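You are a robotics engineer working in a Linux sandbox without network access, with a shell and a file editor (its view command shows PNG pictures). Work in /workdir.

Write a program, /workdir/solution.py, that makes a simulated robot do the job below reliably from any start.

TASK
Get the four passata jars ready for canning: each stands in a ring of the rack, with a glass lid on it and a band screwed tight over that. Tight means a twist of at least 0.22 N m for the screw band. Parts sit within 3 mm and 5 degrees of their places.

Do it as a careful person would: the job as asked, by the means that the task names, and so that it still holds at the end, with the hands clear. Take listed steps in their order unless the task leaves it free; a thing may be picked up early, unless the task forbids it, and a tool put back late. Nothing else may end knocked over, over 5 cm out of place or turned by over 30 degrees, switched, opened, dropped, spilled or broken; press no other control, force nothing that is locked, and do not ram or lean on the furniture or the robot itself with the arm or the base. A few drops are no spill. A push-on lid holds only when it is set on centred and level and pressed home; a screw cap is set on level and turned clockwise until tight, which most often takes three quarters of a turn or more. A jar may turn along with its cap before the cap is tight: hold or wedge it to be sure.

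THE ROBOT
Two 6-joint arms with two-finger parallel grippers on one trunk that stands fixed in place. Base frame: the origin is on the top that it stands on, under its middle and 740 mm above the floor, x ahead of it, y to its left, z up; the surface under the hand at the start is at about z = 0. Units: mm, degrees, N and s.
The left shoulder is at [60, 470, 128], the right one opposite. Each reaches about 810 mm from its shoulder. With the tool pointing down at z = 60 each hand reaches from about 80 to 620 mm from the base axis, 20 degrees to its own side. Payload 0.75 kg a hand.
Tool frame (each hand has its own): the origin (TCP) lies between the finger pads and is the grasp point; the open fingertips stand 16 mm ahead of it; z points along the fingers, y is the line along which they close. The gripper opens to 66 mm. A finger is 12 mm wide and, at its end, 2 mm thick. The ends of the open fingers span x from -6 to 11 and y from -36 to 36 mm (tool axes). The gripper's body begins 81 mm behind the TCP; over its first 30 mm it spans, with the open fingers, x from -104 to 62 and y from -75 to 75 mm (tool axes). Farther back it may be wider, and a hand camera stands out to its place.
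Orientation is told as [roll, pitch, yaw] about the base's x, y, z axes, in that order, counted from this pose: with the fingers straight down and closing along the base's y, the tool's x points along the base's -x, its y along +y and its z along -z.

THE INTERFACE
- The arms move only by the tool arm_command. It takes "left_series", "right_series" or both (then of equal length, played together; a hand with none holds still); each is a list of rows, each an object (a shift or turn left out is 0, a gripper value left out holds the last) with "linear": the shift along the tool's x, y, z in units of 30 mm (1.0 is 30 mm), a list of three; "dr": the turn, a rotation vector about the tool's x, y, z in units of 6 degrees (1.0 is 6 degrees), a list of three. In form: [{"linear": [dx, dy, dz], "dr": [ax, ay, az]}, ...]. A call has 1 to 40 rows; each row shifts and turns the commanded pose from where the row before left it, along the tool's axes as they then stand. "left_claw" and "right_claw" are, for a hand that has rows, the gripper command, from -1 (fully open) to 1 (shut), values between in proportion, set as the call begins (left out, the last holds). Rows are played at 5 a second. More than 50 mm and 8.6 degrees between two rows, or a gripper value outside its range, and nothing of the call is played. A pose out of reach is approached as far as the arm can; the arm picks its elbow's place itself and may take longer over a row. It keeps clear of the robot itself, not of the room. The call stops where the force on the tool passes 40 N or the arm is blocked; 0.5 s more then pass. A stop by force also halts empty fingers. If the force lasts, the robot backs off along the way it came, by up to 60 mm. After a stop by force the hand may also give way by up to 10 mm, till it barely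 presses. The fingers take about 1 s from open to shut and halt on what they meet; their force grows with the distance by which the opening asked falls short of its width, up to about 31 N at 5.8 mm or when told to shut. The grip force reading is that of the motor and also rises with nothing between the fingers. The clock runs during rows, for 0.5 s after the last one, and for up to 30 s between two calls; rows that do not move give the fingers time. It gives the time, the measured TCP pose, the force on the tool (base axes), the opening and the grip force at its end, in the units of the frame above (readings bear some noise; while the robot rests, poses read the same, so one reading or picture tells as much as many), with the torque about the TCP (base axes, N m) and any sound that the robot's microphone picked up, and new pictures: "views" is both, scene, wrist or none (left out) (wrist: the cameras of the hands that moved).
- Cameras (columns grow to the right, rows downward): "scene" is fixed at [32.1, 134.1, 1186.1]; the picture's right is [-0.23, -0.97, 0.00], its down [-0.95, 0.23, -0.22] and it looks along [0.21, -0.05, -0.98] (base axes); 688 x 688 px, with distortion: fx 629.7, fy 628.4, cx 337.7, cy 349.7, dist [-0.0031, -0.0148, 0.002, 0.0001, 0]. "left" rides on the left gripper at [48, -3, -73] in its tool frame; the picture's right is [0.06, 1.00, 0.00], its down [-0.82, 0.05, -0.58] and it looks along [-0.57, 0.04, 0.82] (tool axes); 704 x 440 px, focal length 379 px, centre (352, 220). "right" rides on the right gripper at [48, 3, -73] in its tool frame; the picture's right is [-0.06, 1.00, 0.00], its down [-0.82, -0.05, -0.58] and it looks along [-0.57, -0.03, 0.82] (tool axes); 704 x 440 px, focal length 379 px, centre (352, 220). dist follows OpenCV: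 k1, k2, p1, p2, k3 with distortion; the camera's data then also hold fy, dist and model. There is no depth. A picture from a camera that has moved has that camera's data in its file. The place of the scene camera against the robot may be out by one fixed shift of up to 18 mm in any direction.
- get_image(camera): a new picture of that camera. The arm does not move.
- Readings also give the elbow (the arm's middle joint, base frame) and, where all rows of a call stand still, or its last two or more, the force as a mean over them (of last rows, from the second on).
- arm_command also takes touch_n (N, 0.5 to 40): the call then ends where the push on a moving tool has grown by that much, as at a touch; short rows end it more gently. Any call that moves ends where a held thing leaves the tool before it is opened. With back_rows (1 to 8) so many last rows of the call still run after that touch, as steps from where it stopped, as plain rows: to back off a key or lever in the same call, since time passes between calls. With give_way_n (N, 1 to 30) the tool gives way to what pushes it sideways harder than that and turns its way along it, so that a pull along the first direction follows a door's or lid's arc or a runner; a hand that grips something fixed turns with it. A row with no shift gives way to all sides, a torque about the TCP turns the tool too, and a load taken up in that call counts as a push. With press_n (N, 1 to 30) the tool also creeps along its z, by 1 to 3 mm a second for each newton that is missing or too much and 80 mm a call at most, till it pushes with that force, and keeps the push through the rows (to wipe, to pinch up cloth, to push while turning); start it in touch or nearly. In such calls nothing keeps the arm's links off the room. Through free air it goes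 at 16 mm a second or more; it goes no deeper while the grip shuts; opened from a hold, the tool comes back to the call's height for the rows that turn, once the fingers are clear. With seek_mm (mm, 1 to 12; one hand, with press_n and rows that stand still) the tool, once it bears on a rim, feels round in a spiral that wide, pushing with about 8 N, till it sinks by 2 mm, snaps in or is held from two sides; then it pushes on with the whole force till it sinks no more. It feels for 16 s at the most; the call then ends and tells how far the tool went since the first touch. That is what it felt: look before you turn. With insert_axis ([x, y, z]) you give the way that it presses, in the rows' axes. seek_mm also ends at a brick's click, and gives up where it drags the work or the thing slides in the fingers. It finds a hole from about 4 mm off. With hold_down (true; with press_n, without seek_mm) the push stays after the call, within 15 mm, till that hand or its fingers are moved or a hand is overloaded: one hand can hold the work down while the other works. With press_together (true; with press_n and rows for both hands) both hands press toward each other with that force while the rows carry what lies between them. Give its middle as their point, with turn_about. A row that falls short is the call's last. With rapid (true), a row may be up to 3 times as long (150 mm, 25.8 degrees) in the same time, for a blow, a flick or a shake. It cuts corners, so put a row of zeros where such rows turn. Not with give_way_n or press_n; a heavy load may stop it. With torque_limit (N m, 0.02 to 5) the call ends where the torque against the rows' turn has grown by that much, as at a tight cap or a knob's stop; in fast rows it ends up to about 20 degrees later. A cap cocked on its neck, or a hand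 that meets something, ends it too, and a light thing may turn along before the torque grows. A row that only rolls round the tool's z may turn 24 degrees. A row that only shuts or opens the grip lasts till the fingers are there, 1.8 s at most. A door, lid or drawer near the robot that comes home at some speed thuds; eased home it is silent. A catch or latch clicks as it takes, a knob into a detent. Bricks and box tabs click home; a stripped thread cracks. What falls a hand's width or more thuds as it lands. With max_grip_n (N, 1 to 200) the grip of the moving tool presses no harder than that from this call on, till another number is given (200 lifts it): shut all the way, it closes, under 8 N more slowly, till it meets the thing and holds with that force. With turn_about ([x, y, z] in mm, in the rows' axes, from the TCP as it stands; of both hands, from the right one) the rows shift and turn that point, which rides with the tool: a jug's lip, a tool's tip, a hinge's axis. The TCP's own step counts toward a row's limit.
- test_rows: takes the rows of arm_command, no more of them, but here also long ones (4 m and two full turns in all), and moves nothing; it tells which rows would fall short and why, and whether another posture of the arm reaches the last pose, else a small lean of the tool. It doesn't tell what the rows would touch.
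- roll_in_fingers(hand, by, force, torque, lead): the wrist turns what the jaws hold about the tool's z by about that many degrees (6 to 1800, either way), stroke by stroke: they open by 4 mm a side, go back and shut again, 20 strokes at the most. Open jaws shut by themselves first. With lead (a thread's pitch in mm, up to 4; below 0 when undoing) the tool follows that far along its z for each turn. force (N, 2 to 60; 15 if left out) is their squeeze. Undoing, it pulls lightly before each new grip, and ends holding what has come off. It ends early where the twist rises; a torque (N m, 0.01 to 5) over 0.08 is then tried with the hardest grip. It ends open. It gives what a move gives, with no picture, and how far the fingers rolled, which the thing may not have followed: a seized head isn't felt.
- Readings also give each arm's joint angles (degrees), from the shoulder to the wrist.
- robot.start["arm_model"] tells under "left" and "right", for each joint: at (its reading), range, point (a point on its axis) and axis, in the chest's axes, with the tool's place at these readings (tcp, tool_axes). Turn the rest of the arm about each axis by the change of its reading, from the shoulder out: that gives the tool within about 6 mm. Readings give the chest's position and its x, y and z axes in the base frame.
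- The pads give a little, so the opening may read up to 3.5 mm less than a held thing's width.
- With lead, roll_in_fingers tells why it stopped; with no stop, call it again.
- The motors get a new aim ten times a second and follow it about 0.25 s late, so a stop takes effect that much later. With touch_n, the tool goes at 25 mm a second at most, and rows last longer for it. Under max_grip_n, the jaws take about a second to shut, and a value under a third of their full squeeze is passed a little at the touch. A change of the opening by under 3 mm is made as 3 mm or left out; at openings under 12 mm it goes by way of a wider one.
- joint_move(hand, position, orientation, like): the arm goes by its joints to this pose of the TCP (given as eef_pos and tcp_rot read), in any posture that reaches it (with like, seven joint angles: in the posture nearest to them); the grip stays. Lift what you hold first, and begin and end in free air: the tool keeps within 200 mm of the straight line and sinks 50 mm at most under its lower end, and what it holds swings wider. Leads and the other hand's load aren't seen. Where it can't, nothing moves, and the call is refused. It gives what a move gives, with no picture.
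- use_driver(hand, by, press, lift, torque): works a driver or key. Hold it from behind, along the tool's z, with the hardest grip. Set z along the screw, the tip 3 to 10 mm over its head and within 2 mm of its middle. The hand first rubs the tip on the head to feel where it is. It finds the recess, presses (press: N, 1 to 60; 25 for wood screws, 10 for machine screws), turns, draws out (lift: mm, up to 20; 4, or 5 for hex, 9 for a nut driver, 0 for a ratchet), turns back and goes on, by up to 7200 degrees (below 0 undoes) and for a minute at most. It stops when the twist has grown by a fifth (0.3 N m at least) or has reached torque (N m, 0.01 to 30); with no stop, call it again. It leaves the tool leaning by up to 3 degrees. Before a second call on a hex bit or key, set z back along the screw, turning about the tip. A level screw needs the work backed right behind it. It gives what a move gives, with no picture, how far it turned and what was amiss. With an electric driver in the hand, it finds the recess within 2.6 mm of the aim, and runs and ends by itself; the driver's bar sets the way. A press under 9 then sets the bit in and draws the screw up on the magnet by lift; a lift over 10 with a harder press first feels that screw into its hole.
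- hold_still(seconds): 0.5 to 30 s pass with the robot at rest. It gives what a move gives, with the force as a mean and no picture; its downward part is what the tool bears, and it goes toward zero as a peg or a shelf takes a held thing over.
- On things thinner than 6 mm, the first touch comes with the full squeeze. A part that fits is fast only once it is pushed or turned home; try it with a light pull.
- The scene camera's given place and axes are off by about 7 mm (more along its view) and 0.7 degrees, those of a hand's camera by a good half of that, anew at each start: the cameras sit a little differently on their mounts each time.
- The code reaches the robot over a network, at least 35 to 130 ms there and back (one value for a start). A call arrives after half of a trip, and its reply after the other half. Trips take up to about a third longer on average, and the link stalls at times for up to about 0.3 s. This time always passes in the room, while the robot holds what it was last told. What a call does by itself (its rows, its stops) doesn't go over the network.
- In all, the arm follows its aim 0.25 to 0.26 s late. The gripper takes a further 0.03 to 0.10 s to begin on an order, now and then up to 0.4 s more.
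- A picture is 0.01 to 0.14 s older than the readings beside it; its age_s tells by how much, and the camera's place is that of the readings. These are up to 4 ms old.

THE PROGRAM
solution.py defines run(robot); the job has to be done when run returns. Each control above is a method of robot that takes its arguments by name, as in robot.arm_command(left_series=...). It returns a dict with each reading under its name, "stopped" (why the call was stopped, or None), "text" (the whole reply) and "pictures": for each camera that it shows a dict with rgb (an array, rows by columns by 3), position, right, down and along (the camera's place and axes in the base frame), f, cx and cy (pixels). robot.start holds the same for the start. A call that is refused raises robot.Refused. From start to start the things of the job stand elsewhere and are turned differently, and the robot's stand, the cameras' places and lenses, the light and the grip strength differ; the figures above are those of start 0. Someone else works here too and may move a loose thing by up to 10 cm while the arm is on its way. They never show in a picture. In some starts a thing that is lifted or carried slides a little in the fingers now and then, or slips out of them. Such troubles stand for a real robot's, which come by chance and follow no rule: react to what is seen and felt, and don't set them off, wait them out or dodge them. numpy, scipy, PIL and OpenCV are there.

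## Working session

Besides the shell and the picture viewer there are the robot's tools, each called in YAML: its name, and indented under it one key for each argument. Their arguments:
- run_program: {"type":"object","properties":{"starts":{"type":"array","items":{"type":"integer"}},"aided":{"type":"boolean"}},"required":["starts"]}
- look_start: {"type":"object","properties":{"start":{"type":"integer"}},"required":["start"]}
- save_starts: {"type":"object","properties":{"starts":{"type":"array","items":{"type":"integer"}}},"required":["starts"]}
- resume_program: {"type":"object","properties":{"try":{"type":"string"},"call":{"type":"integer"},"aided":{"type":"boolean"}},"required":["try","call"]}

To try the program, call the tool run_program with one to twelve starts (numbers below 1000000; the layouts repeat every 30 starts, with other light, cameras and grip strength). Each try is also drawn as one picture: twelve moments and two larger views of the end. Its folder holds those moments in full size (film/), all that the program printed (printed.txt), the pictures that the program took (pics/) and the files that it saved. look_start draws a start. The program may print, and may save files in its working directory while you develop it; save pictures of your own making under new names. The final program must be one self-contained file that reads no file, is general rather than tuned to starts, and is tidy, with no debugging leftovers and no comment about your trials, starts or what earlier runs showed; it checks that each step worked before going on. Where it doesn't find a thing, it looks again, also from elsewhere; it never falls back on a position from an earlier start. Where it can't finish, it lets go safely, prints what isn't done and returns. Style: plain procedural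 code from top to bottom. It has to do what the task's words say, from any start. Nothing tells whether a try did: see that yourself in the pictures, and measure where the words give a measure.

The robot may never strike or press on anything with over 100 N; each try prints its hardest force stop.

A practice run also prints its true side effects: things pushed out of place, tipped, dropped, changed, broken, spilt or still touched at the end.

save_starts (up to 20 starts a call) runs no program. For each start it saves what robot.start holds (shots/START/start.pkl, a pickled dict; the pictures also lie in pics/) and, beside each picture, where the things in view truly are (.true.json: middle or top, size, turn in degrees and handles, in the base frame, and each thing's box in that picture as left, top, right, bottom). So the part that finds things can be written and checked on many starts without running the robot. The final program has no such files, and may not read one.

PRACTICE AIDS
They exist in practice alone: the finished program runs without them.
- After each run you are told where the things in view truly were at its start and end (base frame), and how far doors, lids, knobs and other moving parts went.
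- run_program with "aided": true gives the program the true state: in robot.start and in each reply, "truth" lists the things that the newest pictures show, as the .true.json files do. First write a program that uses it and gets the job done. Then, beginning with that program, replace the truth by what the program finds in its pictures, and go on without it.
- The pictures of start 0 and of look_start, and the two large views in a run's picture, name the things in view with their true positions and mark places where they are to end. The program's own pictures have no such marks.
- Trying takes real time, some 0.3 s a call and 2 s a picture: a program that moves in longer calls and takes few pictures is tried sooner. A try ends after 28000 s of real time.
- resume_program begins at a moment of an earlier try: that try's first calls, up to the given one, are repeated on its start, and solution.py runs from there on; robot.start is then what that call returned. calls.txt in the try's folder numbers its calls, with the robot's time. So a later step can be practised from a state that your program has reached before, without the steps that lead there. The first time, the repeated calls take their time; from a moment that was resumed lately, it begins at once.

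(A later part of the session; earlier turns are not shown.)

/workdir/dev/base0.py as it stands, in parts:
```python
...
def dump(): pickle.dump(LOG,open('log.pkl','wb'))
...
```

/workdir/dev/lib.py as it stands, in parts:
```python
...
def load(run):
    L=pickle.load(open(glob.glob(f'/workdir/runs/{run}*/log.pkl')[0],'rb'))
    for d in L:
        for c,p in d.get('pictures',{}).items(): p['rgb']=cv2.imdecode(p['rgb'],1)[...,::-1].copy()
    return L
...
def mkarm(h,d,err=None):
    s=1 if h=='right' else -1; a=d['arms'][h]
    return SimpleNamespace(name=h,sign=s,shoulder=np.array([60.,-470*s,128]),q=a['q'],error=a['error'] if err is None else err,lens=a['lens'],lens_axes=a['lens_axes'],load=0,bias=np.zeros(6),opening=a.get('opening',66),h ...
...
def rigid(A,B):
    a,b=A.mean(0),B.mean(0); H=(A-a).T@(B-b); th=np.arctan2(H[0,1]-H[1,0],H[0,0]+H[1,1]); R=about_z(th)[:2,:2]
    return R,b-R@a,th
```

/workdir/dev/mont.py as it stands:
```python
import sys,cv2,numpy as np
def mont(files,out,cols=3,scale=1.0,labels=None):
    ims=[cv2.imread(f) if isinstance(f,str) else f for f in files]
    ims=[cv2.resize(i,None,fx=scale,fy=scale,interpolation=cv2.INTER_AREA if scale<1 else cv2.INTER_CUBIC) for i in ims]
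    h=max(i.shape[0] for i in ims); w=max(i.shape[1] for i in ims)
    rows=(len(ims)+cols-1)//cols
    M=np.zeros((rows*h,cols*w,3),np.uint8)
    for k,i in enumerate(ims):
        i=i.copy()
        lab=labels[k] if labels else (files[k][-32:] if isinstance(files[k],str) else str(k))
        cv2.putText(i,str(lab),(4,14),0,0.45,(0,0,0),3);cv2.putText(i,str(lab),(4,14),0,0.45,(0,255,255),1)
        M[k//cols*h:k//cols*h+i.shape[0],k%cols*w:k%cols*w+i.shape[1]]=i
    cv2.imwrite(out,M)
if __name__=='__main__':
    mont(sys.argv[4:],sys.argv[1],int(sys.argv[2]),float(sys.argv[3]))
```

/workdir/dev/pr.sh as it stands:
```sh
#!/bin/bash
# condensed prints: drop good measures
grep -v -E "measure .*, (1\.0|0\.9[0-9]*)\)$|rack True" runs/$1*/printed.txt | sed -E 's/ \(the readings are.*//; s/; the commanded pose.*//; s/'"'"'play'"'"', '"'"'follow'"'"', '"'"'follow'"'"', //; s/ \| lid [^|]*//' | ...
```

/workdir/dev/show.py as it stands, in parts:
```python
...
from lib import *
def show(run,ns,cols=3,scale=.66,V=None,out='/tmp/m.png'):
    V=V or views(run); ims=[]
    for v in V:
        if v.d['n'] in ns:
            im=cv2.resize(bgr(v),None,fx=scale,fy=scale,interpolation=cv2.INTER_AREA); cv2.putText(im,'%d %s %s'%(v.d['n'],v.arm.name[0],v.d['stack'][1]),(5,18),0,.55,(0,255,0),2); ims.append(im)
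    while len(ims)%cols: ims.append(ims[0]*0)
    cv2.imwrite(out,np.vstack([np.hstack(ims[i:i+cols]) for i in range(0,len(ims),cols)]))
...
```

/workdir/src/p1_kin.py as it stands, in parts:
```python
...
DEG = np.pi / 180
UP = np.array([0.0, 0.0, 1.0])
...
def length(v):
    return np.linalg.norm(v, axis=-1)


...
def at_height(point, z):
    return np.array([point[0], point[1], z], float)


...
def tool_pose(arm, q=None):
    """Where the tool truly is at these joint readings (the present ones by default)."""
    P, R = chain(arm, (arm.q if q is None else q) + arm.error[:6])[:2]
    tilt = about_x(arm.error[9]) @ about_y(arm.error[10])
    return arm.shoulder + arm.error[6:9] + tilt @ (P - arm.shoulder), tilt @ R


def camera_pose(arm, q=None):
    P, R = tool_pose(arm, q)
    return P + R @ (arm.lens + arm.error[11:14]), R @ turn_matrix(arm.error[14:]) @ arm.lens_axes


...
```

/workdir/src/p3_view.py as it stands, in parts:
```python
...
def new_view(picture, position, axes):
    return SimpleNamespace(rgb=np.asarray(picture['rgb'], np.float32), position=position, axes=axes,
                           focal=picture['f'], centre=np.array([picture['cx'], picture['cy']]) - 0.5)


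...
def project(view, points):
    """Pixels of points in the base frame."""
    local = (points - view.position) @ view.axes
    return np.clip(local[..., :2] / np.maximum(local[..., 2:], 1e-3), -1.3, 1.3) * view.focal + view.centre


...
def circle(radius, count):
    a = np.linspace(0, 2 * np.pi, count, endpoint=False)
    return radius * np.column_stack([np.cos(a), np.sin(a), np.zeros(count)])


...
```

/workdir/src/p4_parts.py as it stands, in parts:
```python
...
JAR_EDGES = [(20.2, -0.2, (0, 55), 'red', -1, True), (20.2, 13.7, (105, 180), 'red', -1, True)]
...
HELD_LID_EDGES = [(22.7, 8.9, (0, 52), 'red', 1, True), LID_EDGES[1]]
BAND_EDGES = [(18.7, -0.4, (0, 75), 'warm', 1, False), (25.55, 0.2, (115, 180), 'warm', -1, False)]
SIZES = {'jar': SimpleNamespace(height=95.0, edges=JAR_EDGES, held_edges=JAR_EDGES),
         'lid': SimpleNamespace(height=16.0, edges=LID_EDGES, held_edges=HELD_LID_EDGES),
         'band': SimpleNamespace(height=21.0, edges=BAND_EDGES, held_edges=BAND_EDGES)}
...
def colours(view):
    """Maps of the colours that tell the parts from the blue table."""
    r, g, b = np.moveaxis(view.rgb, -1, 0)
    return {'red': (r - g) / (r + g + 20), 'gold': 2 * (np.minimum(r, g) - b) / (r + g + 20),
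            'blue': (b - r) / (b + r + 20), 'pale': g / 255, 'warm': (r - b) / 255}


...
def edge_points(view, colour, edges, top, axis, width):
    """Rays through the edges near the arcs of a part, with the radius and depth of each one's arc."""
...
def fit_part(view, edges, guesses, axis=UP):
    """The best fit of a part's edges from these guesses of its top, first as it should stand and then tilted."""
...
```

```bash
cd /workdir; dev/pr.sh 020_start24 200 | head -70
```

```text
t 233.0 j5.1 j4.8 j4.4 j3.3 l10.6 l10.3 l10.1 l9.5 b6.2 b4.3 b4.2 b3.2 105
   take left jar merit 22 lean -0 gap 45.5
   lower over -0.6 held [1.7, 0.1, -2.7] 0.3 off [0.3, -0.9] F [-1.2, 0.0, 3.0]
t 278.0 call 127 placed [190.3, -20.8, 95.1] jar [193, -23, 48] y163 t0 [0, 95]
   take left lid merit 22 lean 0 gap 44.5
   lower over 2.7 held [3.0, 0.2, 4.4] 0.1 off [0.8, -1.6] F [-0.2, 1.8, 5.7]
t 315.7 call 150 lidded [189.8, -22.1, 103.5] jar [193, -23, 48] y163 t0 [0, 95]
   take right band merit 19 lean 8 gap 52.5
   lower over -0.8 held [1.1, -0.0, -0.4] -7.7 off [-0.4, 2.3] F [-0.6, 0.3, 2.9]
t 363.4 call 175 banded [189.4, -19.5, 109.4] jar [193, -20, 48] y163 t0 [0, 95]| band [193, -20, 99] y105 t0 [88, 109]
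t 476.3 call 216 screwed [187.8, -21.0, 103.7] jar [190, -23, 48] y-126 t0 [0, 95]| band [190, -23, 93] y-7 t0 [82, 103]
  REACH t 495.7 call 224 ['follow', 'move', 'travel', 'tighten', 'advance'] ['hed as far as the arm can: row 28 (row 28: the arm would meet the other arm; short by 21.0 mm and 0.0 degrees)']
Setback: the left arm was stopped: a pose was out of reach
  REACH t 559.0 call 247 ['follow', 'move', 'travel', 'tighten', 'advance'] ['hed as far as the arm can: row 28 (row 28: the arm would meet the other arm; short by 19.0 mm and 0.0 degrees)']
Setback: the left arm was stopped: a pose was out of reach
  REACH t 623.3 call 271 ['follow', 'move', 'travel', 'tighten', 'advance'] ['hed as far as the arm can: row 28 (row 28: the arm would meet the other arm; short by 19.0 mm and 0.0 degrees)']
Setback: the left arm was stopped: a pose was out of reach
   take left jar merit 22 lean 0 gap 46.0
   lower over 0.8 held [1.8, 0.1, -2.7] 0.0 off [-0.2, 0.7] F [-0.7, 3.2, 6.3]
t 694.9 call 304 placed [129.8, 55.7, 96.6] jar [133, 54, 48] y-111 t0 [0, 95]
   take right lid merit 22 lean 0 gap 44.5
   lower over 2.3 held [0.2, -0.1, 4.8] 0.5 off [0.4, 0.5] F [-1.2, -3.6, 3.6]
t 740.0 call 327 lidded [131.2, 56.3, 102.9] lid [134, 55, 96] y120 t0 [88, 104] | jar [133, 54, 48] y-111 t0 [0, 95]
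   take right band merit 21 lean 0 gap 52.5
   lower over -1.9 held [0.9, 0.1, -2.7] 0.1 off [0.7, 1.1] F [1.3, 1.3, 2.7]
t 782.8 call 350 banded [131.9, 57.7, 109.8] lid [134, 57, 96] y123 t0 [88, 104] | jar [135, 57, 48] y-112 t0 [0, 95] | band [135, 57, 99] y-126 t0 [88, 109]
t 901.0 call 392 screwed [126.6, 57.7, 103.9] lid [130, 57, 96] y-175 t0 [88, 104] | jar [130, 57, 48] y-50 t0 [0, 95] | band [130, 57, 93] y113 t0 [82, 103]
  STOP t 926.6 call 403 ['move', 'lift', 'tighten'] stopped in row 11 (left hand): the held thing left the tool
Setback: the left arm was stopped: stopped in row 11 (left hand): the held thing left the tool
   found again band [124.8, 63.8, 103.5] True t 974.1 lid [130, 60, 96] y-169 t0 [88, 104] | jar [130, 60, 48] y-45 t0 [0, 95] | band [130, 60, 93] y118 t0 [82, 103]
   take left band merit 22 lean -0 gap 53.2
   lower over -0.1 held [0.4, -0.0, -1.1] 0.6 off [-0.0, -1.1] F [-0.3, 1.0, 3.3]
t 1012.1 call 439 screwed [130.0, 53.9, 103.2] lid [133, 53, 96] y-169 t0 [88, 104] | jar [133, 54, 48] y-44 t0 [0, 95] | band [133, 54, 93] y118 t0 [82, 103]
   twist True [(133, 0.21), (132, 0.47)] 2
   lower over 0.3 held [-0.1, -0.2, -1.8] 0.0 off [-0.7, -1.8] F [0.3, 0.9, -0.2]
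t 1098.4 call 477 tight [128.7, 52.4, 103.3] lid [132, 52, 96] y-169 t0 [88, 104] | jar [132, 53, 48] y-44 t0 [0, 95] | band [132, 53, 92] y115 t0 [82, 103]
   take left band merit 15 lean 16 gap 53.5
   rack_stays False stand_in_ring
   rack_stays False <genexpr>
   lower over 0.2 held [-1.0, 0.0, 0.4] -15.0 off [0.5, -1.5] F [-1.0, 1.2, -3.5]
t 1157.8 call 509 racked [386.5, 9.1, 109.5] lid [391, 7, 102] y-142 t0 [94, 110] | jar [391, 7, 54] y-18 t0 [6, 101] | band [391, 7, 98] y142 t0 [88, 109]
   take left jar merit 22 lean 1 gap 46.0
   lower over 0.1 held [1.4, 0.0, -3.4] -0.5 off [0.3, -0.0] F [-0.8, 1.6, 6.2]
t 1200.3 call 531 placed [130.2, 55.0, 95.6] jar [133, 54, 48] y-26 t0 [0, 95]
   take right lid merit 22 lean 0 gap 44.5
   lower over 0.9 held [1.2, -0.1, 5.9] -0.0 off [-0.6, 0.5] F [-1.1, -0.6, 2.6]
t 1248.3 call 556 lidded [129.3, 54.6, 103.0] jar [133, 54, 48] y-26 t0 [0, 95]
   take right band merit 22 lean 0 gap 51.8
   lower over 1.2 held [-1.1, -0.1, 4.4] -6.3 off [0.9, 0.0] F [0.1, -2.4, 4.1]
t 1289.2 call 578 banded [129.0, 52.4, 109.6] jar [132, 52, 48] y-26 t0 [0, 95]| band [132, 52, 99] y-37 t0 [88, 109]
t 1411.2 call 623 screwed [131.3, 52.4, 104.4] jar [135, 52, 48] y53 t0 [0, 95]| band [135, 52, 93] y-157 t0 [82, 103]
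   twist True [(133, 0.11), (129, 0.29), (128, 0.27), (127, 0.42), (125, 0.5)] 5
   lower over 0.2 held [-0.0, -0.2, -1.6] -0.6 off [-1.4, -3.1] F [-0.7, -0.6, 3.7]
t 1493.0 call 662 tight [129.9, 49.2, 103.2] jar [133, 48, 48] y53 t0 [0, 95]| band [133, 48, 92] y-160 t0 [82, 103]
   take left band merit 22 lean 0 gap 53.2
   lower over 0.4 held [1.6, -0.0, -2.1] -0.2 off [0.7, -0.8] F [0.6, 0.1, 5.0]
t 1550.8 call 693 racked [295.8, 18.2, 110.2] jar [300, 16, 54] y86 t0 [6, 101]| band [300, 16, 98] y-128 t0 [88, 109]
   take left jar merit 22 lean 1 gap 46.5
   lower over -0.4 held [1.9, -0.0, -2.6] -0.4 off [0.1, -1.8] F [-0.2, 0.5, 4.8]
t 1597.3 call 715 placed [130.1, 53.2, 95.6] jar [134, 53, 48] y-14 t0 [0, 95]
   take right lid merit 22 lean 1 gap 44.5
   lower over 2.5 held [-0.5, -0.1, 4.5] 0.0 off [-0.9, 1.2] F [-0.2, -1.1, 5.2]
t 1644.7 call 739 lidded [130.0, 54.4, 103.2] lid [133, 53, 96] y-114 t0 [88, 104] | jar [134, 53, 48] y-14 t0 [0, 95]
   take right band merit 22 lean -0 gap 51.8
   lower over 1.4 held [1.9, -0.0, -1.5] -0.0 off [0.3, -2.1] F [-0.4, -4.2, 1.4]
t 1687.9 call 761 banded [129.3, 50.8, 109.6] lid [132, 51, 96] y-114 t0 [88, 104] | jar [133, 51, 48] y-14 t0 [0, 95] | band [133, 51, 99] y112 t0 [88, 109]
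t 1809.5 call 804 screwed [124.4, 50.0, 103.9] lid [128, 49, 96] y-51 t0 [88, 104] | jar [128, 50, 48] y48 t0 [0, 95] | band [128, 50, 93] y-8 t0 [82, 103]
   take left band merit 22 lean -0 gap 53.5
   lower over 0.4 held [0.5, -0.0, -1.6] 0.1 off [-0.4, 0.3] F [-0.3, 2.7, 2.7]
t 1848.8 call 824 screwed [129.6, 55.3, 103.9] lid [132, 57, 96] y-51 t0 [88, 104] | jar [132, 57, 48] y49 t0 [0, 95] | band [132, 57, 93] y-8 t0 [82, 103]
```

```bash
cd /workdir; cat > dev/data.py <<'EOF'
# cache of pictures with truth from aided runs
import sys; sys.path.insert(0,'/workdir/dev')
from lib import *
import os
def dataset(run):
    f=f'/tmp/ds_{run}.pkl'
    if not os.path.exists(f):
        L=pickle.load(open(glob.glob(f'/workdir/runs/{run}*/log.pkl')[0],'rb')); out=[]
        for d in L:
            if d['call']=='get_image' and d['hand']!='scene' and d['tag'] not in('cal','survey',''):
                h=d['hand']; a=mkarm(h,d,L[-1]['arms'][h]['error'])
                out.append(dict(run=run,n=d['n'],arm=a,pic=d['pictures'][h],truth=d.get('truth',[]),stack=d['stack'],tag=d['tag'],held=d['arms'][h].get('held'),kind=d.get('kind'),place=d.get('place')))
        pickle.dump(out,open(f,'wb'))
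    return pickle.load(open(f,'rb'))
def mkview(e):
    p=dict(e['pic']); p['rgb']=cv2.imdecode(p['rgb'],1)[...,::-1]
    return new_view(p,*camera_pose(e['arm']))
if __name__=='__main__':
    from collections import Counter
    for r in sys.argv[1:]:
        D=dataset(r); print(r,len(D),Counter((e['stack'][1],e['stack'][2],e['held'],e['kind']) for e in D).most_common(30) if r==sys.argv[-1] else '')
    print(D[5]['truth'][:2])
EOF
python3 dev/data.py 016_start6 017_start11 017_start15 017_start17 017_start19 017_start22 017_start24 018_start23 019_start9 020_start15 020_start19 020_start24
```

```text
016_start6 61 
017_start11 60 
017_start15 58 
017_start17 60 
017_start19 59 
017_start22 59 
017_start24 60 
018_start23 30 
019_start9 162 
020_start15 219 
020_start19 117 
020_start24 149 [(('look_at', 'approach', None, 'band'), 43), (('look_at', 'grip', None, 'band'), 31), (('lower', 'g', 'band', None), 14), (('look_at', 'approach', None, 'lid'), 8), (('views_of', 'check_rack', None, None), 6), (('look_at', 'approach', None, 'jar'), 4), (('look_at', 'grip', None, 'jar'), 4), (('look_past', 'put_on_table', 'jar', None), 4), (('lower', 'g', 'jar', None), 4), (('look_at', 'grip', None, 'lid'), 4), (('look_past', '<genexpr>', 'lid', 'jar'), 4), (('lower', 'g', 'lid', None), 4), (('look_past', '<genexpr>', 'band', 'lid'), 4), (('tighten', 'advance', 'band', None), 4), (('stand_in_ring', 'advance', 'band', None), 4), (('views_of', 'find_again', None, None), 3), (('look_past', 'put_on_table', 'band', None), 2), (('look_past', '<genexpr>', 'band', None), 2)]
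[{'name': 'canning rack', 'centre': [349.0, 59.0, 31.0], 'size': [212.0, 204.0, 63.0], 'yaw': 174.0, 'tilt': 0, 'foot_top_z': [0.0, 63.0]}, {'name': 'passata jar', 'centre': [193.0, -23.0, 48.0], 'size': [56.0, 56.0, 95.0], 'yaw': 163.0, 'tilt': 0, 'foot_top_z': [0.0, 95.0]}]
```

```bash
cd /workdir; cat > dev/bias.py <<'EOF'
import sys; sys.path.insert(0,'/workdir/dev')
from data import *
RUNS='016_start6 017_start11 017_start15 017_start17 017_start19 017_start22 017_start24 018_start23 019_start9 020_start15 020_start19 020_start24'.split()
def kind_of(t): return 'rack' if 'rack' in t['name'] else 'band' if 'band' in t['name'] else 'lid' if 'lid' in t['name'] else 'jar' if 'jar' in t['name'] else None
def tops(T): return [(kind_of(t),np.array([*t['centre'][:2],t['foot_top_z'][1]],float),t['tilt']) for t in T if kind_of(t) in SIZES]
def framemap(run):
    f=f'/tmp/fm_{run}.pkl'
    if os.path.exists(f): return pickle.load(open(f,'rb'))
    A,B=[],[]
    for e in dataset(run):
        if e['stack'][1]=='look_at' and e['place'] is not None:
            c=[t for t in tops(e['truth']) if t[0]==e['kind'] and length(t[1]-e['place'])<14 and t[2]<2]
            if c: A.append(c[0][1]); B.append(e['place'])
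    A,B=np.array(A),np.array(B); R,t,th=rigid(A[:,:2],B[:,:2]); pickle.dump((R,t),open(f,'wb')); return R,t
def cases():
    """(category, entry, kind, true top in my frame, tilt)"""
    out=[]
    for run in RUNS:
        R,t=framemap(run)
        for e in dataset(run):
            T=[(k,np.r_[R@p[:2]+t,p[2]],tl) for k,p,tl in tops(e['truth'])]; P,Rt=tool_pose(e['arm']); s=e['stack']
            if e['held']:
                c=[x for x in T if x[0]==e['held'] and length(x[1]-P)<22]
                if c: out.append(('held '+e['held']+(' onjar' if e['held']=='band' and e['tag'] not in('lidded','placed','band','lid') and any(x[0]=='jar' and length((x[1]-c[0][1]))<14 for x in T) else '')+' '+s[1],e,*c[0]))
            if e['place'] is not None:
                c=[x for x in T if x[0]==e['kind'] and length(x[1]-e['place'])<16]
                if c: out.append(('%s %s %s'%(e['kind'],'high' if c[0][1][2]>60 else 'low',s[1] if s[1]!='look_at' else s[2]),e,*c[0]))
    return out
def resid(v,top,fit):
    toward=at_height(v.position-top,0); toward/=length(toward); d=fit.top-top
    return [d@toward,d@np.cross(UP,toward),d[2],fit.axis@toward/DEG,fit.axis@np.cross(UP,toward)/DEG,fit.share]
def report(res):
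    for c in sorted(res):
        r=np.array(res[c]); print('%-32s n%3d'%(c,len(r)),'med',np.median(r,0).round(2),'sd',(1.48*np.median(abs(r-np.median(r,0)),0))[:5].round(2),'minshare %.2f'%r[:,5].min())
if __name__=='__main__':
    res={}
    for c,e,k,top,tl in cases():
        if tl>2: continue
        v=mkview(e); fit=fit_part(v,SIZES[k].held_edges if c.startswith('held') else SIZES[k].edges,[top])
        res.setdefault(c,[]).append(resid(v,top,fit))
    report(res)
EOF
time python3 dev/bias.py
```

```text
Traceback (most recent call last):
  File "/workdir/dev/bias.py", line 37, in <module>
    for c,e,k,top,tl in cases():
                        ~~~~~^^
  File "/workdir/dev/bias.py", line 19, in cases
    R,t=framemap(run)
        ~~~~~~~~^^^^^
  File "/workdir/dev/bias.py", line 14, in framemap
    A,B=np.array(A),np.array(B); R,t,th=rigid(A[:,:2],B[:,:2]); pickle.dump((R,t),open(f,'wb')); return R,t
                                              ~^^^^^^
IndexError: too many indices for array: array is 1-dimensional, but 2 were indexed

real	0m0.437s
user	0m0.538s
sys	0m0.048s
```

```bash
cd /workdir; python3 - <<'EOF'
import sys; sys.path.insert(0,'dev')
from bias import *
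from collections import Counter
for r in RUNS:
    D=dataset(r); print(r,Counter((e['stack'][1],e['stack'][2],e['held'],e['kind'],e['place'] is not None) for e in D).most_common(12) if r in('016_start6','017_start11','018_start23') else sum(e['place'] is not None for e in D))
EOF
```

```text
016_start6 [(('shoot', 'run', None, 'lid', True), 21), (('shoot', 'run', None, 'jar', True), 20), (('shoot', 'run', None, 'band', True), 20)]
017_start11 [(('shoot', 'run', None, 'jar', True), 20), (('shoot', 'run', None, 'lid', True), 20), (('shoot', 'run', None, 'band', True), 20)]
017_start15 58
017_start17 60
017_start19 59
017_start22 59
017_start24 60
018_start23 [(('look_at', 'approach', None, 'band', True), 9), (('look_at', 'grip', None, 'band', True), 6), (('lower', 'g', 'band', None, False), 3), (('look_at', 'approach', None, 'lid', True), 2), (('look_at', 'approach', None, 'jar', True), 1), (('look_at', 'grip', None, 'jar', True), 1), (('look_past', 'put_on_table', 'jar', None, False), 1), (('lower', 'g', 'jar', None, False), 1), (('look_at', 'grip', None, 'lid', True), 1), (('look_past', '<genexpr>', 'lid', 'jar', True), 1), (('lower', 'g', 'lid', None, False), 1), (('look_past', '<genexpr>', 'band', 'lid', True), 1)]
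019_start9 115
020_start15 88
020_start19 59
020_start24 102
```

```bash
cd /workdir; sed -i "s/^RUNS=.*/RUNS=[os.path.basename(r) for r in sorted(glob.glob('\/workdir\/runs\/0*_start*')) if os.path.basename(r)>='018' and os.path.exists(r+'\/log.pkl')]/" dev/bias.py; time python3 dev/bias.py
```

```text
band high approach               n119 med [ 0.86 -0.06  1.32 -0.17 -0.07  1.  ] sd [0.44 0.31 0.53 0.19 0.21] minshare 0.97
band high grip                   n 79 med [ 0.62 -0.09  0.66 -0.07 -0.08  1.  ] sd [0.33 0.34 0.5  0.15 0.15] minshare 0.96
band high look_past              n  4 med [0. 0. 0. 0. 0. 0.] sd [0. 0. 0. 0. 0.] minshare 0.00
band high views_of               n  9 med [ 3.39  0.02  2.45  0.55 -0.6   0.66] sd [1.05 0.15 1.46 1.07 0.61] minshare 0.53
band low approach                n 17 med [ 0.48  0.14  0.49 -0.08  0.02  1.  ] sd [0.55 0.33 0.32 0.16 0.07] minshare 0.97
band low grip                    n 17 med [0.42 0.15 0.37 0.04 0.02 1.  ] sd [0.41 0.32 0.31 0.22 0.11] minshare 0.94
held band look_past              n 16 med [ 0.67 -0.08  0.01  0.    0.24  0.99] sd [0.46 0.34 0.45 0.65 0.37] minshare 0.83
held band lower                  n 18 med [ 0.42 -0.39 -0.22  0.14  0.15  0.99] sd [0.46 0.3  0.39 0.21 0.22] minshare 0.86
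held band onjar look_past        n 19 med [ 0.29  0.07 -0.19 -0.09  0.11  1.  ] sd [0.49 0.44 0.56 0.45 0.41] minshare 0.93
held band onjar lower            n 29 med [ 0.41 -0.05 -0.2  -0.18  0.16  1.  ] sd [0.58 0.39 0.38 0.22 0.38] minshare 0.81
held band onjar stand_in_ring    n  9 med [ 0.58  0.4  -0.1   0.3   0.02  1.  ] sd [0.36 0.71 0.18 0.62 0.18] minshare 0.87
held band onjar tighten          n 13 med [0.6  0.11 0.13 0.24 0.28 1.  ] sd [0.43 0.21 0.22 0.43 0.26] minshare 1.00
held jar look_past               n 14 med [ 0.14  0.06 -0.21 -0.05 -0.02  1.  ] sd [0.45 0.16 0.36 0.26 0.25] minshare 0.80
held jar lower                   n 16 med [ 0.21  0.33 -0.35 -0.12  0.04  0.99] sd [0.65 0.69 0.55 0.21 0.27] minshare 0.83
held lid look_past               n 27 med [-0.64  0.28  0.04 -0.05 -0.    0.96] sd [0.7  0.39 0.4  0.32 0.16] minshare 0.57
held lid lower                   n 26 med [-0.72  0.06 -0.21  0.14 -0.06  0.98] sd [0.82 0.31 0.56 0.27 0.19] minshare 0.76
jar high approach                n 16 med [ 0.27  0.22  0.37 -0.03  0.01  1.  ] sd [0.39 0.49 0.29 0.14 0.05] minshare 0.94
jar high grip                    n 16 med [0.22 0.19 0.2  0.05 0.   1.  ] sd [0.46 0.83 0.24 0.07 0.03] minshare 0.92
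jar high look_past               n 25 med [-0.02 -0.01 -0.08  0.01 -0.03  1.  ] sd [0.59 0.56 0.47 0.1  0.11] minshare 0.92
lid high approach                n 18 med [-0.4  -0.07 -0.1   0.12 -0.05  0.92] sd [0.48 0.51 0.38 0.27 0.19] minshare 0.83
lid high grip                    n  2 med [-0.58 -0.2  -0.07  0.09 -0.43  0.81] sd [0.6  0.79 0.1  0.2  0.36] minshare 0.79
lid high look_past               n 15 med [-1.11 -0.19 -0.46  0.27 -0.11  0.99] sd [0.83 0.32 0.62 0.07 0.29] minshare 0.68
lid low approach                 n 21 med [-0.59 -0.17  0.05 -0.01  0.01  1.  ] sd [0.42 0.72 0.24 0.1  0.08] minshare 1.00
lid low grip                     n 21 med [-0.63 -0.18  0.02 -0.01 -0.02  1.  ] sd [0.34 0.52 0.33 0.1  0.09] minshare 1.00
real	0m12.574s
user	0m12.062s
sys	0m0.637s
```

```bash
cd /workdir; cat > dev/crops.py <<'EOF'
import sys; sys.path.insert(0,'/workdir/dev')
from bias import *
def crop(v,top,r=36,size=300,edges=None,fit=None,label=''):
    c=project(v,top-5*UP); s=r*v.focal/length(top-v.position); k=size/(2*s)
    M=np.array([[k,0,size/2-k*c[0]],[0,k,size/2-k*c[1]]]); im=cv2.warpAffine(bgr(v),M,(size,size),flags=cv2.INTER_CUBIC)
    if edges:
        ax=UP if fit is None else fit.axis; tp=top if fit is None else fit.top
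        toward=np.cross(ax,np.cross(v.position-tp,ax)); toward/=length(toward)
        for rad,dep,(a0,a1),*_ in edges:
            a=np.arange(a0+2,a1,8)*DEG; a=np.r_[a,-a][:,None]
            for p in project(v,tp-dep*ax+rad*(np.cos(a)*toward+np.sin(a)*np.cross(ax,toward))): cv2.circle(im,tuple(int(x*16) for x in M@[*p,1]),16,(0,255,0),-1,16,4)
    cv2.putText(im,label,(3,14),0,.45,(0,255,255),1); return im
def sheet(ims,cols=5,out='/tmp/m.png'):
    while len(ims)%cols: ims.append(ims[0]*0)
    cv2.imwrite(out,np.vstack([np.hstack(ims[i:i+cols]) for i in range(0,len(ims),cols)]))
if __name__=='__main__':
    C=cases(); ims=[]
    for cat in sys.argv[1:]:
        sel=[x for x in C if x[0]==cat]; 
        for c,e,k,top,tl in sel[::max(1,len(sel)//5)][:5]:
            ims.append(crop(mkview(e),top,label='%s %d'%(e['run'],e['n'])))
    sheet(ims)
EOF
python3 dev/crops.py "lid high approach" "lid high look_past" "held lid lower"
```

```text
(no output)
```

View /tmp/m.png

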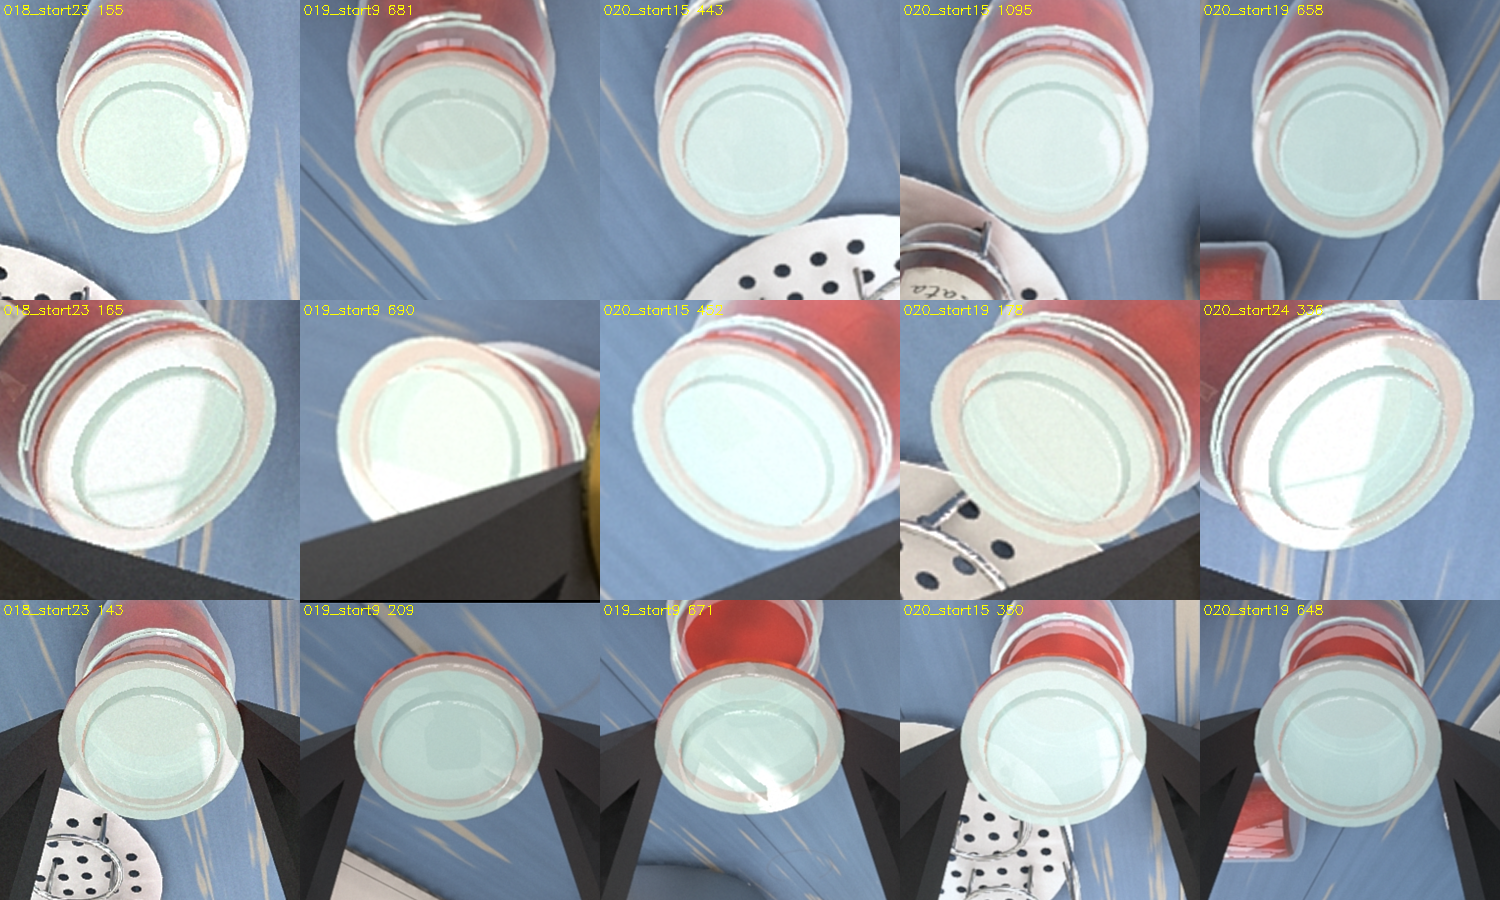

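```bash
cd /workdir; cat > dev/edges.py <<'EOF'
import sys; sys.path.insert(0,'/workdir/dev')
from bias import *
E={'jar':JAR_EDGES,'lid':HELD_LID_EDGES,'band':BAND_EDGES}
rows={k:[] for k in E}
for c,e,k,top,tl in cases():
    if tl>1 or 'views_of' in c or c=='band high look_past': continue
    v=mkview(e); fit=fit_part(v,E[k],[top])
    if fit.share<0.7: continue
    col=colours(v)
    for i,ed in enumerate(E[k]):
        p=edge_points(v,col,[ed],fit.top,fit.axis,1.0); p=p[p[:,5]>0]
        along=((fit.top-v.position)@fit.axis-p[:,4])/(p[:,:3]@fit.axis); off=length(v.position+p[:,:3]*along[:,None]-(fit.top-p[:,4:5]*fit.axis))-p[:,3]
        rows[k].append((c,e['run'],i,v.position.copy(),p[abs(off)<.5,:3],top))
pickle.dump(rows,open('/tmp/rows.pkl','wb'))
EOF
python3 dev/edges.py; cat > /tmp/e2.py <<'EOF'
import sys; sys.path.insert(0,'/workdir/dev')
from bias import *
rows=pickle.load(open('/tmp/rows.pkl','rb'))
E={'jar':JAR_EDGES,'lid':HELD_LID_EDGES,'band':BAND_EDGES}
def off(pos,rays,top,r,d):
    X=pos+rays*((top[2]-d-pos[2])/rays[:,2])[:,None]-top; tw=at_height(pos-top,0); tw/=length(tw)
    return length(X[:,:2])-r, np.degrees(np.arccos(np.clip(X[:,:2]@tw[:2]/length(X[:,:2]),-1,1)))
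for k in E:
  for i,ed in enumerate(E[k]):
    R=[r for r in rows[k] if r[2]==i and len(r[4])]
    f=least_squares(lambda x:np.concatenate([off(r[3],r[4],r[5],*x)[0] for r in R]),ed[:2],loss='soft_l1',f_scale=.5)
    print(k,i,ed[:2],'->',f.x.round(2))
    for c in sorted({r[0] for r in R}):
        o,b=np.hstack([off(r[3],r[4],r[5],*f.x) for r in R if r[0]==c]); sl=np.median([np.degrees(np.arctan2(length((r[3]-r[5])[:2]),(r[3]-r[5])[2])) for r in R if r[0]==c])
        bins=np.linspace(*ed[2],4); print('    %-30s slant %2.0f'%(c,sl),np.array([np.median(o[(b>=a)&(b<a2)]) for a,a2 in zip(bins,bins[1:])]).round(2))
EOF
python3 /tmp/e2.py
```

```text
jar 0 (20.2, -0.2) -> [20.19  0.2 ]
    held jar look_past             slant 33 [0.16 0.1  0.  ]
    held jar lower                 slant 34 [0.17 0.16 0.17]
    jar high approach              slant 23 [0.03 0.09 0.04]
    jar high grip                  slant 27 [0.03 0.09 0.12]
    jar high look_past             slant 35 [-0.11 -0.12 -0.09]
jar 1 (20.2, 13.7) -> [20.51 14.41]
    held jar look_past             slant 33 [-0.14 -0.12 -0.19]
    held jar lower                 slant 34 [-0.28 -0.27 -0.25]
    jar high approach              slant 23 [0.06 0.05 0.14]
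    jar high grip                  slant 27 [0.09 0.1  0.24]
    jar high look_past             slant 35 [-0.01  0.1   0.13]
lid 0 (22.7, 8.9) -> [22.27  8.1 ]
    held lid look_past             slant 36 [-0.18 -0.2  -0.1 ]
    held lid lower                 slant 36 [-0.01  0.01 -0.1 ]
    lid high approach              slant 25 [0.06 0.19 0.09]
    lid high grip                  slant 27 [-0.06 -0.12  0.02]
    lid high look_past             slant 36 [0.21 0.15 0.15]
    lid low approach               slant 26 [ 0.04  0.05 -0.03]
    lid low grip                   slant 30 [ 0.11  0.06 -0.  ]
lid 1 (22.9, 4.3) -> [22.57  3.18]
    held lid look_past             slant 36 [-0.02  0.03  0.18]
    held lid lower                 slant 36 [-0.16 -0.24 -0.1 ]
    lid high approach              slant 25 [ 0.01  0.02 -0.08]
    lid high grip                  slant 27 [0.11 0.12 0.29]
    lid high look_past             slant 36 [-0.01 -0.18 -0.12]
    lid low approach               slant 26 [ 0.05  0.02 -0.03]
    lid low grip                   slant 30 [ 0.04 -0.03 -0.02]
band 0 (18.7, -0.4) -> [19.03 -0.11]
    band high approach             slant 24 [-0.01  0.04 -0.  ]
    band high grip                 slant 28 [ 0.    0.01 -0.03]
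    band low approach              slant 24 [-0.01 -0.03 -0.16]
    band low grip                  slant 28 [-0.06 -0.1  -0.12]
    held band look_past            slant 35 [0.36 0.24 0.08]
    held band lower                slant 36 [0.04 0.07 0.01]
    held band onjar look_past      slant 48 [-0.12 -0.08 -0.12]
    held band onjar lower          slant 35 [ 0.01 -0.04 -0.09]
    held band onjar stand_in_ring  slant 35 [ 0.11  0.04 -0.04]
    held band onjar tighten        slant 34 [ 0.06  0.08 -0.05]
band 1 (25.55, 0.2) -> [25.92  0.93]
    band high approach             slant 24 [0.09 0.07 0.09]
    band high grip                 slant 28 [0.04 0.05 0.08]
    band low approach              slant 24 [-0.09 -0.14 -0.13]
    band low grip                  slant 28 [-0.05  0.03  0.06]
    held band look_past            slant 35 [-0.33 -0.45 -0.51]
    held band lower                slant 36 [-0.29 -0.16 -0.06]
    held band onjar look_past      slant 48 [-0.08  0.1   0.15]
    held band onjar lower          slant 35 [-0.31 -0.21 -0.13]
    held band onjar stand_in_ring  slant 35 [-0.14 -0.07  0.07]
    held band onjar tighten        slant 34 [-0.04 -0.01  0.14]
```

```bash
cd /workdir; grep -h "twist" runs/01[89]*/printed.txt runs/020*/printed.txt | cut -c1-200; python3 - <<'EOF'
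import sys; sys.path.insert(0,'dev')
from lib import *
for run in ('020_start19','020_start15','020_start24','019_start9'):
    L=pickle.load(open(glob.glob(f'/workdir/runs/{run}*/log.pkl')[0],'rb')); seq=[]
    for d in L+[dict(stack=[])]:
        if 'twist_tight' in d['stack']: seq.append(d)
        elif seq:
            h=seq[0]['hand']; o='left' if h=='right' else 'right'
            if len(seq)>9 or run=='020_start19':
                print(run,seq[0]['n'],h)
                P0=tool_pose(mkarm(h,seq[0]),seq[0]['q'])
                for s in seq:
                    P,R=tool_pose(mkarm(h,s),s['q']); Q=tool_pose(mkarm(o,s))[0]
                    print('  ',round(s[h+'_joint angles'][6],1),s[h+'_ft_torque'],'gap',s[h+'_finger_gap'],s[h+'_finger_force'],'F',s[h+'_contact_force'],'dP',(R.T@(P-P0[0])).round(1),'| hold',s[o+'_ft_torque'][2],s[o+'_finger_gap'],s[o+'_contact_force'])
            seq=[]
EOF
```

```text
   twist True [(-133, 0.08), (-129, 0.13), (-126, 0.14), (-122, 0.45)] 4
   twist True [(135, 0.2), (134, 0.09), (130, 0.15), (126, 0.31), (125, 0.26), (124, 0.52)] 6
   twist True [(136, 0.29), (134, 0.33), (132, 0.15), (128, 0.17), (127, 0.15), (124, 0.32), (122, 0.48)] 7
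   twist True [(136, 0.31), (134, 0.25), (133, 0.45)] 3
   twist True [(135, 0.24), (134, 0.21), (133, 0.42), (131, 0.43)] 4
   twist True [(-137, 0.34), (-136, 0.11), (-131, -0.01), (-128, 0.16), (-124, 0.27), (-123, 0.35), (-121, 0.3), (-120, 0.56)] 8
  STOP t 1621.7 call 721 ['play', 'follow', 'follow', 'move', 'twist_tight', 'twist_tight'] stopped in row 4 (right hand): the held thing left the tool; the commanded pose is now the measured one
   twist True [(-133, 0.22), (-131, 0.17), (-130, 0.16), (-126, 0.37), (-125, 0.41), (-123, 0.37), (-122, 0.42), (-120, 0.39), (-119, 0.5)] 10
   twist True [(-136, 0.12), (-133, 0.36), (-131, 0.32), (-130, 0.33), (-128, 0.49)] 5
   twist True [(-136, 0.1), (-132, 0.0), (-128, 0.34), (-127, 0.35), (-126, 0.43)] 5
   twist True [(133, 0.21), (132, 0.47)] 2
   twist True [(133, 0.11), (129, 0.29), (128, 0.27), (127, 0.42), (125, 0.5)] 5
   twist True [(132, 0.1), (128, 0.39), (127, 0.39), (126, 0.43)] 4
   twist True [(-106, 0.22), (-104, 0.32), (-103, 0.22), (-101, 0.19), (-100, 0.32), (-98, 0.21), (-97, 0.36), (-95, 0.32), (-94, 0.51)] 24
020_start19 253 right
   -136.5 [-0.03, 0.05, 0.12] gap 51.9 25.6 F [0.6, 2.7, 0.7] dP [0. 0. 0.] | hold -0.13 54.8 [0.3, 0.7, 0.0]
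   -132.9 [-0.1, -0.02, 0.36] gap 51.9 25.1 F [0.9, 3.8, 0.8] dP [-0.7 -0.3  0.2] | hold -0.31 54.8 [0.5, 0.6, 0.0]
   -131.2 [-0.07, -0.09, 0.32] gap 51.6 25.2 F [-0.4, -0.4, -4.2] dP [-0.6 -0.5  0.2] | hold -0.3 54.8 [1.3, -0.8, -1.2]
   -130.0 [-0.1, -0.03, 0.33] gap 51.6 25.1 F [0.1, 1.1, -1.1] dP [-0.8 -0.7  0.2] | hold -0.3 54.8 [0.3, 0.6, 0.4]
   -128.5 [-0.1, -0.05, 0.49] gap 51.6 25.1 F [-1.0, 0.7, -2.3] dP [-1.2 -1.1  0.4] | hold -0.45 54.5 [0.8, -0.4, -0.9]
020_start19 501 right
   -136.3 [-0.03, -0.05, 0.1] gap 53.1 26.8 F [0.2, 2.8, -2.9] dP [0. 0. 0.] | hold -0.07 54.8 [-0.5, -1.1, 0.3]
   -131.9 [-0.06, -0.12, 0.0] gap 52.2 23.9 F [-0.2, 0.7, -4.2] dP [-0.   0.  -0.3] | hold 0.0 54.8 [-0.3, -1.5, -0.5]
   -128.5 [0.0, -0.04, 0.34] gap 51.9 23.6 F [0.1, 0.7, -3.4] dP [-0.7 -0.2 -0.5] | hold -0.3 54.8 [0.0, -0.3, 0.7]
   -127.1 [0.02, -0.04, 0.35] gap 51.9 23.5 F [-0.9, -0.6, -3.0] dP [-0.9 -0.2 -0.5] | hold -0.26 54.8 [0.0, -2.0, 0.2]
   -125.8 [-0.04, -0.09, 0.43] gap 51.6 23.2 F [-0.6, 1.0, -3.3] dP [-1.2 -0.5 -0.6] | hold -0.34 54.8 [0.3, 0.4, 0.1]
020_start15 703 right
   -136.9 [-0.02, -0.08, 0.15] gap 52.2 30.6 F [0.3, 0.8, -3.9] dP [0. 0. 0.] | hold -0.11 54.8 [0.0, 0.4, 0.2]
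   -133.0 [-0.07, 0.05, 0.17] gap 51.8 28.8 F [0.1, -0.5, -3.2] dP [-0.7 -0.2 -0.1] | hold -0.12 54.8 [-0.6, 2.0, 0.8]
   -131.7 [0.0, 0.07, 0.11] gap 51.8 28.7 F [0.7, 0.4, -2.7] dP [-0.9 -0.  -0.1] | hold -0.11 54.8 [0.3, 1.2, -0.3]
   -127.8 [-0.05, 0.01, 0.39] gap 51.8 29.0 F [0.8, -0.4, -3.3] dP [-0.8  0.  -0.3] | hold -0.34 54.8 [-0.3, 1.1, -0.4]
   -126.5 [-0.05, 0.03, 0.4] gap 51.8 28.5 F [1.1, -1.0, -3.4] dP [-0.8  0.  -0.3] | hold -0.36 54.8 [-0.2, 1.3, 0.6]
   -124.8 [0.01, 0.03, 0.38] gap 51.8 29.3 F [1.7, -1.7, -4.6] dP [-0.8 -0.  -0.2] | hold -0.38 54.8 [-1.3, 1.6, 0.6]
   -123.7 [-0.15, 0.05, 0.3] gap 51.8 28.9 F [0.4, -0.5, -4.3] dP [-0.8  0.1 -0.1] | hold -0.3 54.8 [-0.9, 1.3, 0.4]
   -122.1 [-0.08, -0.04, 0.35] gap 51.8 28.6 F [0.6, -0.8, -4.5] dP [-0.7  0.4  0.5] | hold -0.37 54.8 [-0.4, 0.8, 0.0]
   -120.5 [-0.19, -0.03, 0.4] gap 52.0 29.1 F [1.1, -1.6, -3.7] dP [-0.4  0.3  0.4] | hold -0.38 54.8 [-0.3, 1.2, -0.1]
   -119.2 [0.0, 0.01, 0.37] gap 52.0 28.6 F [0.3, -1.7, -4.4] dP [-0.2  0.4  0.2] | hold -0.33 54.8 [-0.4, 0.1, -1.0]
   -116.6 [-0.2, 0.02, 0.07] gap 51.5 28.4 F [1.3, -0.2, -2.8] dP [0.4 0.7 0.1] | hold -0.1 54.8 [-1.0, 0.6, -0.3]
   -112.7 [-0.1, 0.0, 0.0] gap 50.5 31.4 F [1.7, -2.0, -3.7] dP [ 1.6  1.3 -0.1] | hold 0.01 54.8 [-0.4, 1.1, -0.8]
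   -108.9 [-0.19, -0.06, 0.12] gap 49.8 28.9 F [1.0, -1.7, -3.2] dP [ 2.5  1.8 -0.2] | hold -0.06 54.8 [-1.1, 1.6, -0.5]
   -105.4 [-0.14, -0.08, 0.36] gap 49.0 27.1 F [1.3, -1.8, -3.8] dP [ 2.7  1.8 -0.1] | hold -0.28 54.8 [-1.3, 2.4, 0.5]
   -103.9 [-0.28, -0.02, 0.29] gap 49.0 27.6 F [1.7, -1.0, -3.0] dP [2.7 1.8 0. ] | hold -0.24 54.8 [-1.6, 1.9, 0.3]
   -102.2 [-0.16, -0.04, 0.2] gap 48.5 31.9 F [2.4, -0.9, -2.7] dP [ 3.   1.9 -0. ] | hold -0.2 54.8 [-2.2, 1.3, 1.0]
   -101.1 [-0.21, -0.02, 0.35] gap 48.5 31.7 F [1.8, -3.1, -4.7] dP [3.1 2.1 0.1] | hold -0.3 54.8 [-2.4, 2.4, -0.3]
   -99.4 [-0.14, -0.03, 0.28] gap 48.2 31.7 F [1.6, -2.2, -4.1] dP [ 3.3  2.3 -0. ] | hold -0.24 54.8 [-1.7, 2.5, -0.2]
   -97.0 [-0.01, 0.0, 0.02] gap 0.0 23.8 F [-0.8, -1.0, 0.0] dP [ 6.9  1.3 -0.4] | hold 0.0 54.8 [1.2, -0.8, 0.3]
020_start15 1000 right
   -136.5 [-0.01, -0.08, -0.01] gap 52.0 30.2 F [0.0, -0.6, -4.7] dP [0. 0. 0.] | hold -0.01 54.5 [0.0, -0.7, -0.3]
   -132.9 [-0.01, 0.1, 0.22] gap 51.8 29.9 F [2.7, 1.4, 1.9] dP [ 0.6 -0.4  0.6] | hold -0.18 54.5 [0.1, 2.3, -0.3]
   -131.4 [-0.06, -0.07, 0.17] gap 51.8 29.5 F [0.0, -0.2, -4.4] dP [-0.2 -0.5  1.1] | hold -0.12 54.5 [-0.5, -1.0, 0.1]
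   -130.0 [-0.06, -0.06, 0.16] gap 51.8 29.2 F [-0.3, -1.2, -4.2] dP [-0.7 -0.3  0.9] | hold -0.13 54.5 [-0.8, 0.2, 0.6]
   -126.2 [0.06, -0.12, 0.37] gap 51.8 29.4 F [-0.3, -1.4, -6.4] dP [-0.6 -0.2  0.7] | hold -0.28 54.5 [-0.6, 0.2, 0.0]
   -125.0 [-0.27, 0.04, 0.41] gap 51.8 29.6 F [1.1, -0.8, -2.6] dP [-1.2 -0.   0.2] | hold -0.4 54.5 [-0.3, 1.1, 0.0]
   -123.4 [-0.28, 0.12, 0.37] gap 51.8 29.5 F [1.2, -0.9, -2.9] dP [-0.3  0.   0.2] | hold -0.35 54.5 [-1.2, 2.0, -0.1]
   -121.8 [-0.26, 0.07, 0.42] gap 51.8 29.9 F [0.9, -0.1, -2.6] dP [-0.2  0.1  0.2] | hold -0.37 54.5 [-0.2, 1.6, -0.2]
   -120.3 [0.04, -0.09, 0.39] gap 52.0 30.2 F [-0.7, -1.4, -3.9] dP [0.1 0.2 0.4] | hold -0.33 54.5 [0.4, 0.7, -0.5]
   -118.7 [-0.1, -0.04, 0.5] gap 52.0 30.0 F [1.0, -2.2, -4.3] dP [0.3 0.4 0.3] | hold -0.43 54.5 [-1.2, 1.6, -0.5]
020_start24 931 right
   -132.9 [0.06, 0.02, 0.19] gap 53.0 22.4 F [1.0, -1.6, -4.4] dP [0. 0. 0.] | hold -0.14 53.2 [0.2, 1.4, -0.7]
   -131.4 [0.07, 0.03, 0.17] gap 52.8 22.1 F [1.2, -1.1, -5.0] dP [ 0.2  0.1 -0. ] | hold -0.18 53.2 [-0.5, 1.0, -0.2]
   -130.1 [0.15, 0.05, 0.12] gap 52.5 21.1 F [-1.3, -2.5, -4.4] dP [ 0.1  0.1 -0.1] | hold -0.11 53.2 [-0.1, -0.3, 0.5]
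   -126.4 [0.02, -0.08, 0.39] gap 52.0 20.0 F [1.0, -1.0, -4.3] dP [-0.  -0.  -0.1] | hold -0.32 53.2 [-0.6, 0.4, 0.1]
   -124.8 [0.0, 0.01, 0.28] gap 52.0 19.9 F [-0.3, -1.3, -6.0] dP [-0.4  0.1  0.4] | hold -0.23 53.2 [0.0, -0.2, -0.1]
   -123.5 [-0.19, 0.05, 0.36] gap 52.0 19.8 F [1.3, 0.1, -3.0] dP [-0.4  0.1  0.3] | hold -0.34 53.2 [0.1, 1.8, 0.5]
   -122.1 [-0.23, 0.04, 0.34] gap 51.8 19.7 F [0.1, -0.8, -3.1] dP [-0.5 -0.1  0.1] | hold -0.35 53.2 [0.3, 1.7, -0.6]
   -120.6 [-0.19, 0.06, 0.42] gap 52.0 19.6 F [-0.3, -0.1, -2.4] dP [ 0.1 -0.2  0.2] | hold -0.38 53.0 [1.0, 1.6, 0.3]
   -118.9 [-0.25, 0.04, 0.39] gap 52.0 20.3 F [-0.2, 2.0, -2.1] dP [ 0.2 -0.2  0.2] | hold -0.36 53.0 [-0.8, 1.0, -0.2]
   -117.5 [0.16, 0.03, 0.38] gap 52.0 20.0 F [0.1, -0.8, -4.1] dP [-0.1 -0.2  0.2] | hold -0.38 53.0 [0.6, -0.9, -0.3]
   -115.9 [0.17, 0.01, 0.39] gap 52.0 20.4 F [0.0, -0.9, -4.9] dP [-0.2 -0.2  0.1] | hold -0.35 53.0 [0.1, -0.7, 0.4]
   -114.6 [0.03, 0.04, 0.33] gap 52.0 19.9 F [0.1, -1.2, -6.2] dP [-0.5 -0.   0.1] | hold -0.33 53.0 [-0.5, -1.3, 0.8]
   -112.7 [0.07, -0.14, 0.2] gap 52.0 20.7 F [-1.3, -1.6, -7.0] dP [ 0.   0.1 -0.5] | hold -0.18 53.0 [-1.1, -0.9, 1.4]
   -110.9 [0.04, 0.01, 0.19] gap 51.8 19.9 F [0.4, -1.5, -5.0] dP [ 0.5  0.4 -0.6] | hold -0.17 53.0 [-0.2, -1.5, 0.5]
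   -109.4 [0.01, 0.04, 0.11] gap 51.5 18.9 F [-0.4, -1.0, -3.6] dP [1.1 0.6 0.2] | hold -0.2 53.0 [-0.5, -1.0, 0.0]
   -105.6 [-0.03, -0.14, 0.22] gap 50.8 22.2 F [0.6, -0.7, -7.1] dP [ 2.6  1.3 -0.2] | hold -0.15 53.0 [-1.7, -1.9, 1.5]
   -104.5 [-0.19, 0.01, 0.32] gap 50.5 21.9 F [2.3, 0.7, -1.5] dP [ 2.8  1.3 -0.2] | hold -0.25 53.0 [-1.1, 1.3, -0.3]
   -102.7 [-0.18, -0.1, 0.22] gap 50.0 20.5 F [0.2, -1.8, -3.2] dP [3.4 1.5 0.5] | hold -0.21 53.0 [-1.8, 0.7, -0.9]
   -101.1 [-0.13, -0.1, 0.19] gap 49.8 19.8 F [1.4, -2.0, -4.6] dP [3.9 1.3 0.4] | hold -0.22 53.0 [-0.5, 0.5, 0.3]
   -99.8 [-0.25, -0.06, 0.32] gap 49.5 20.2 F [0.8, 0.1, -3.7] dP [3.9 1.3 0.3] | hold -0.32 53.0 [-1.4, 1.0, 0.0]
   -98.1 [-0.29, -0.04, 0.21] gap 49.5 19.1 F [2.0, -0.9, -3.8] dP [4.  1.1 0.3] | hold -0.2 53.0 [-1.9, 1.9, 0.6]
   -96.9 [-0.26, 0.02, 0.36] gap 49.2 19.5 F [2.5, -0.2, -2.1] dP [3.8 1.  0.3] | hold -0.26 53.0 [-1.6, 0.8, -0.5]
   -95.4 [-0.1, -0.06, 0.32] gap 49.0 18.5 F [2.2, -2.1, -3.7] dP [4.3 0.8 0.2] | hold -0.29 53.0 [-0.8, 1.1, -0.4]
   -94.4 [-0.23, -0.02, 0.51] gap 49.0 18.9 F [1.5, -0.7, -2.9] dP [3.3 1.1 0.1] | hold -0.46 53.0 [-1.0, 0.2, 1.2]
```

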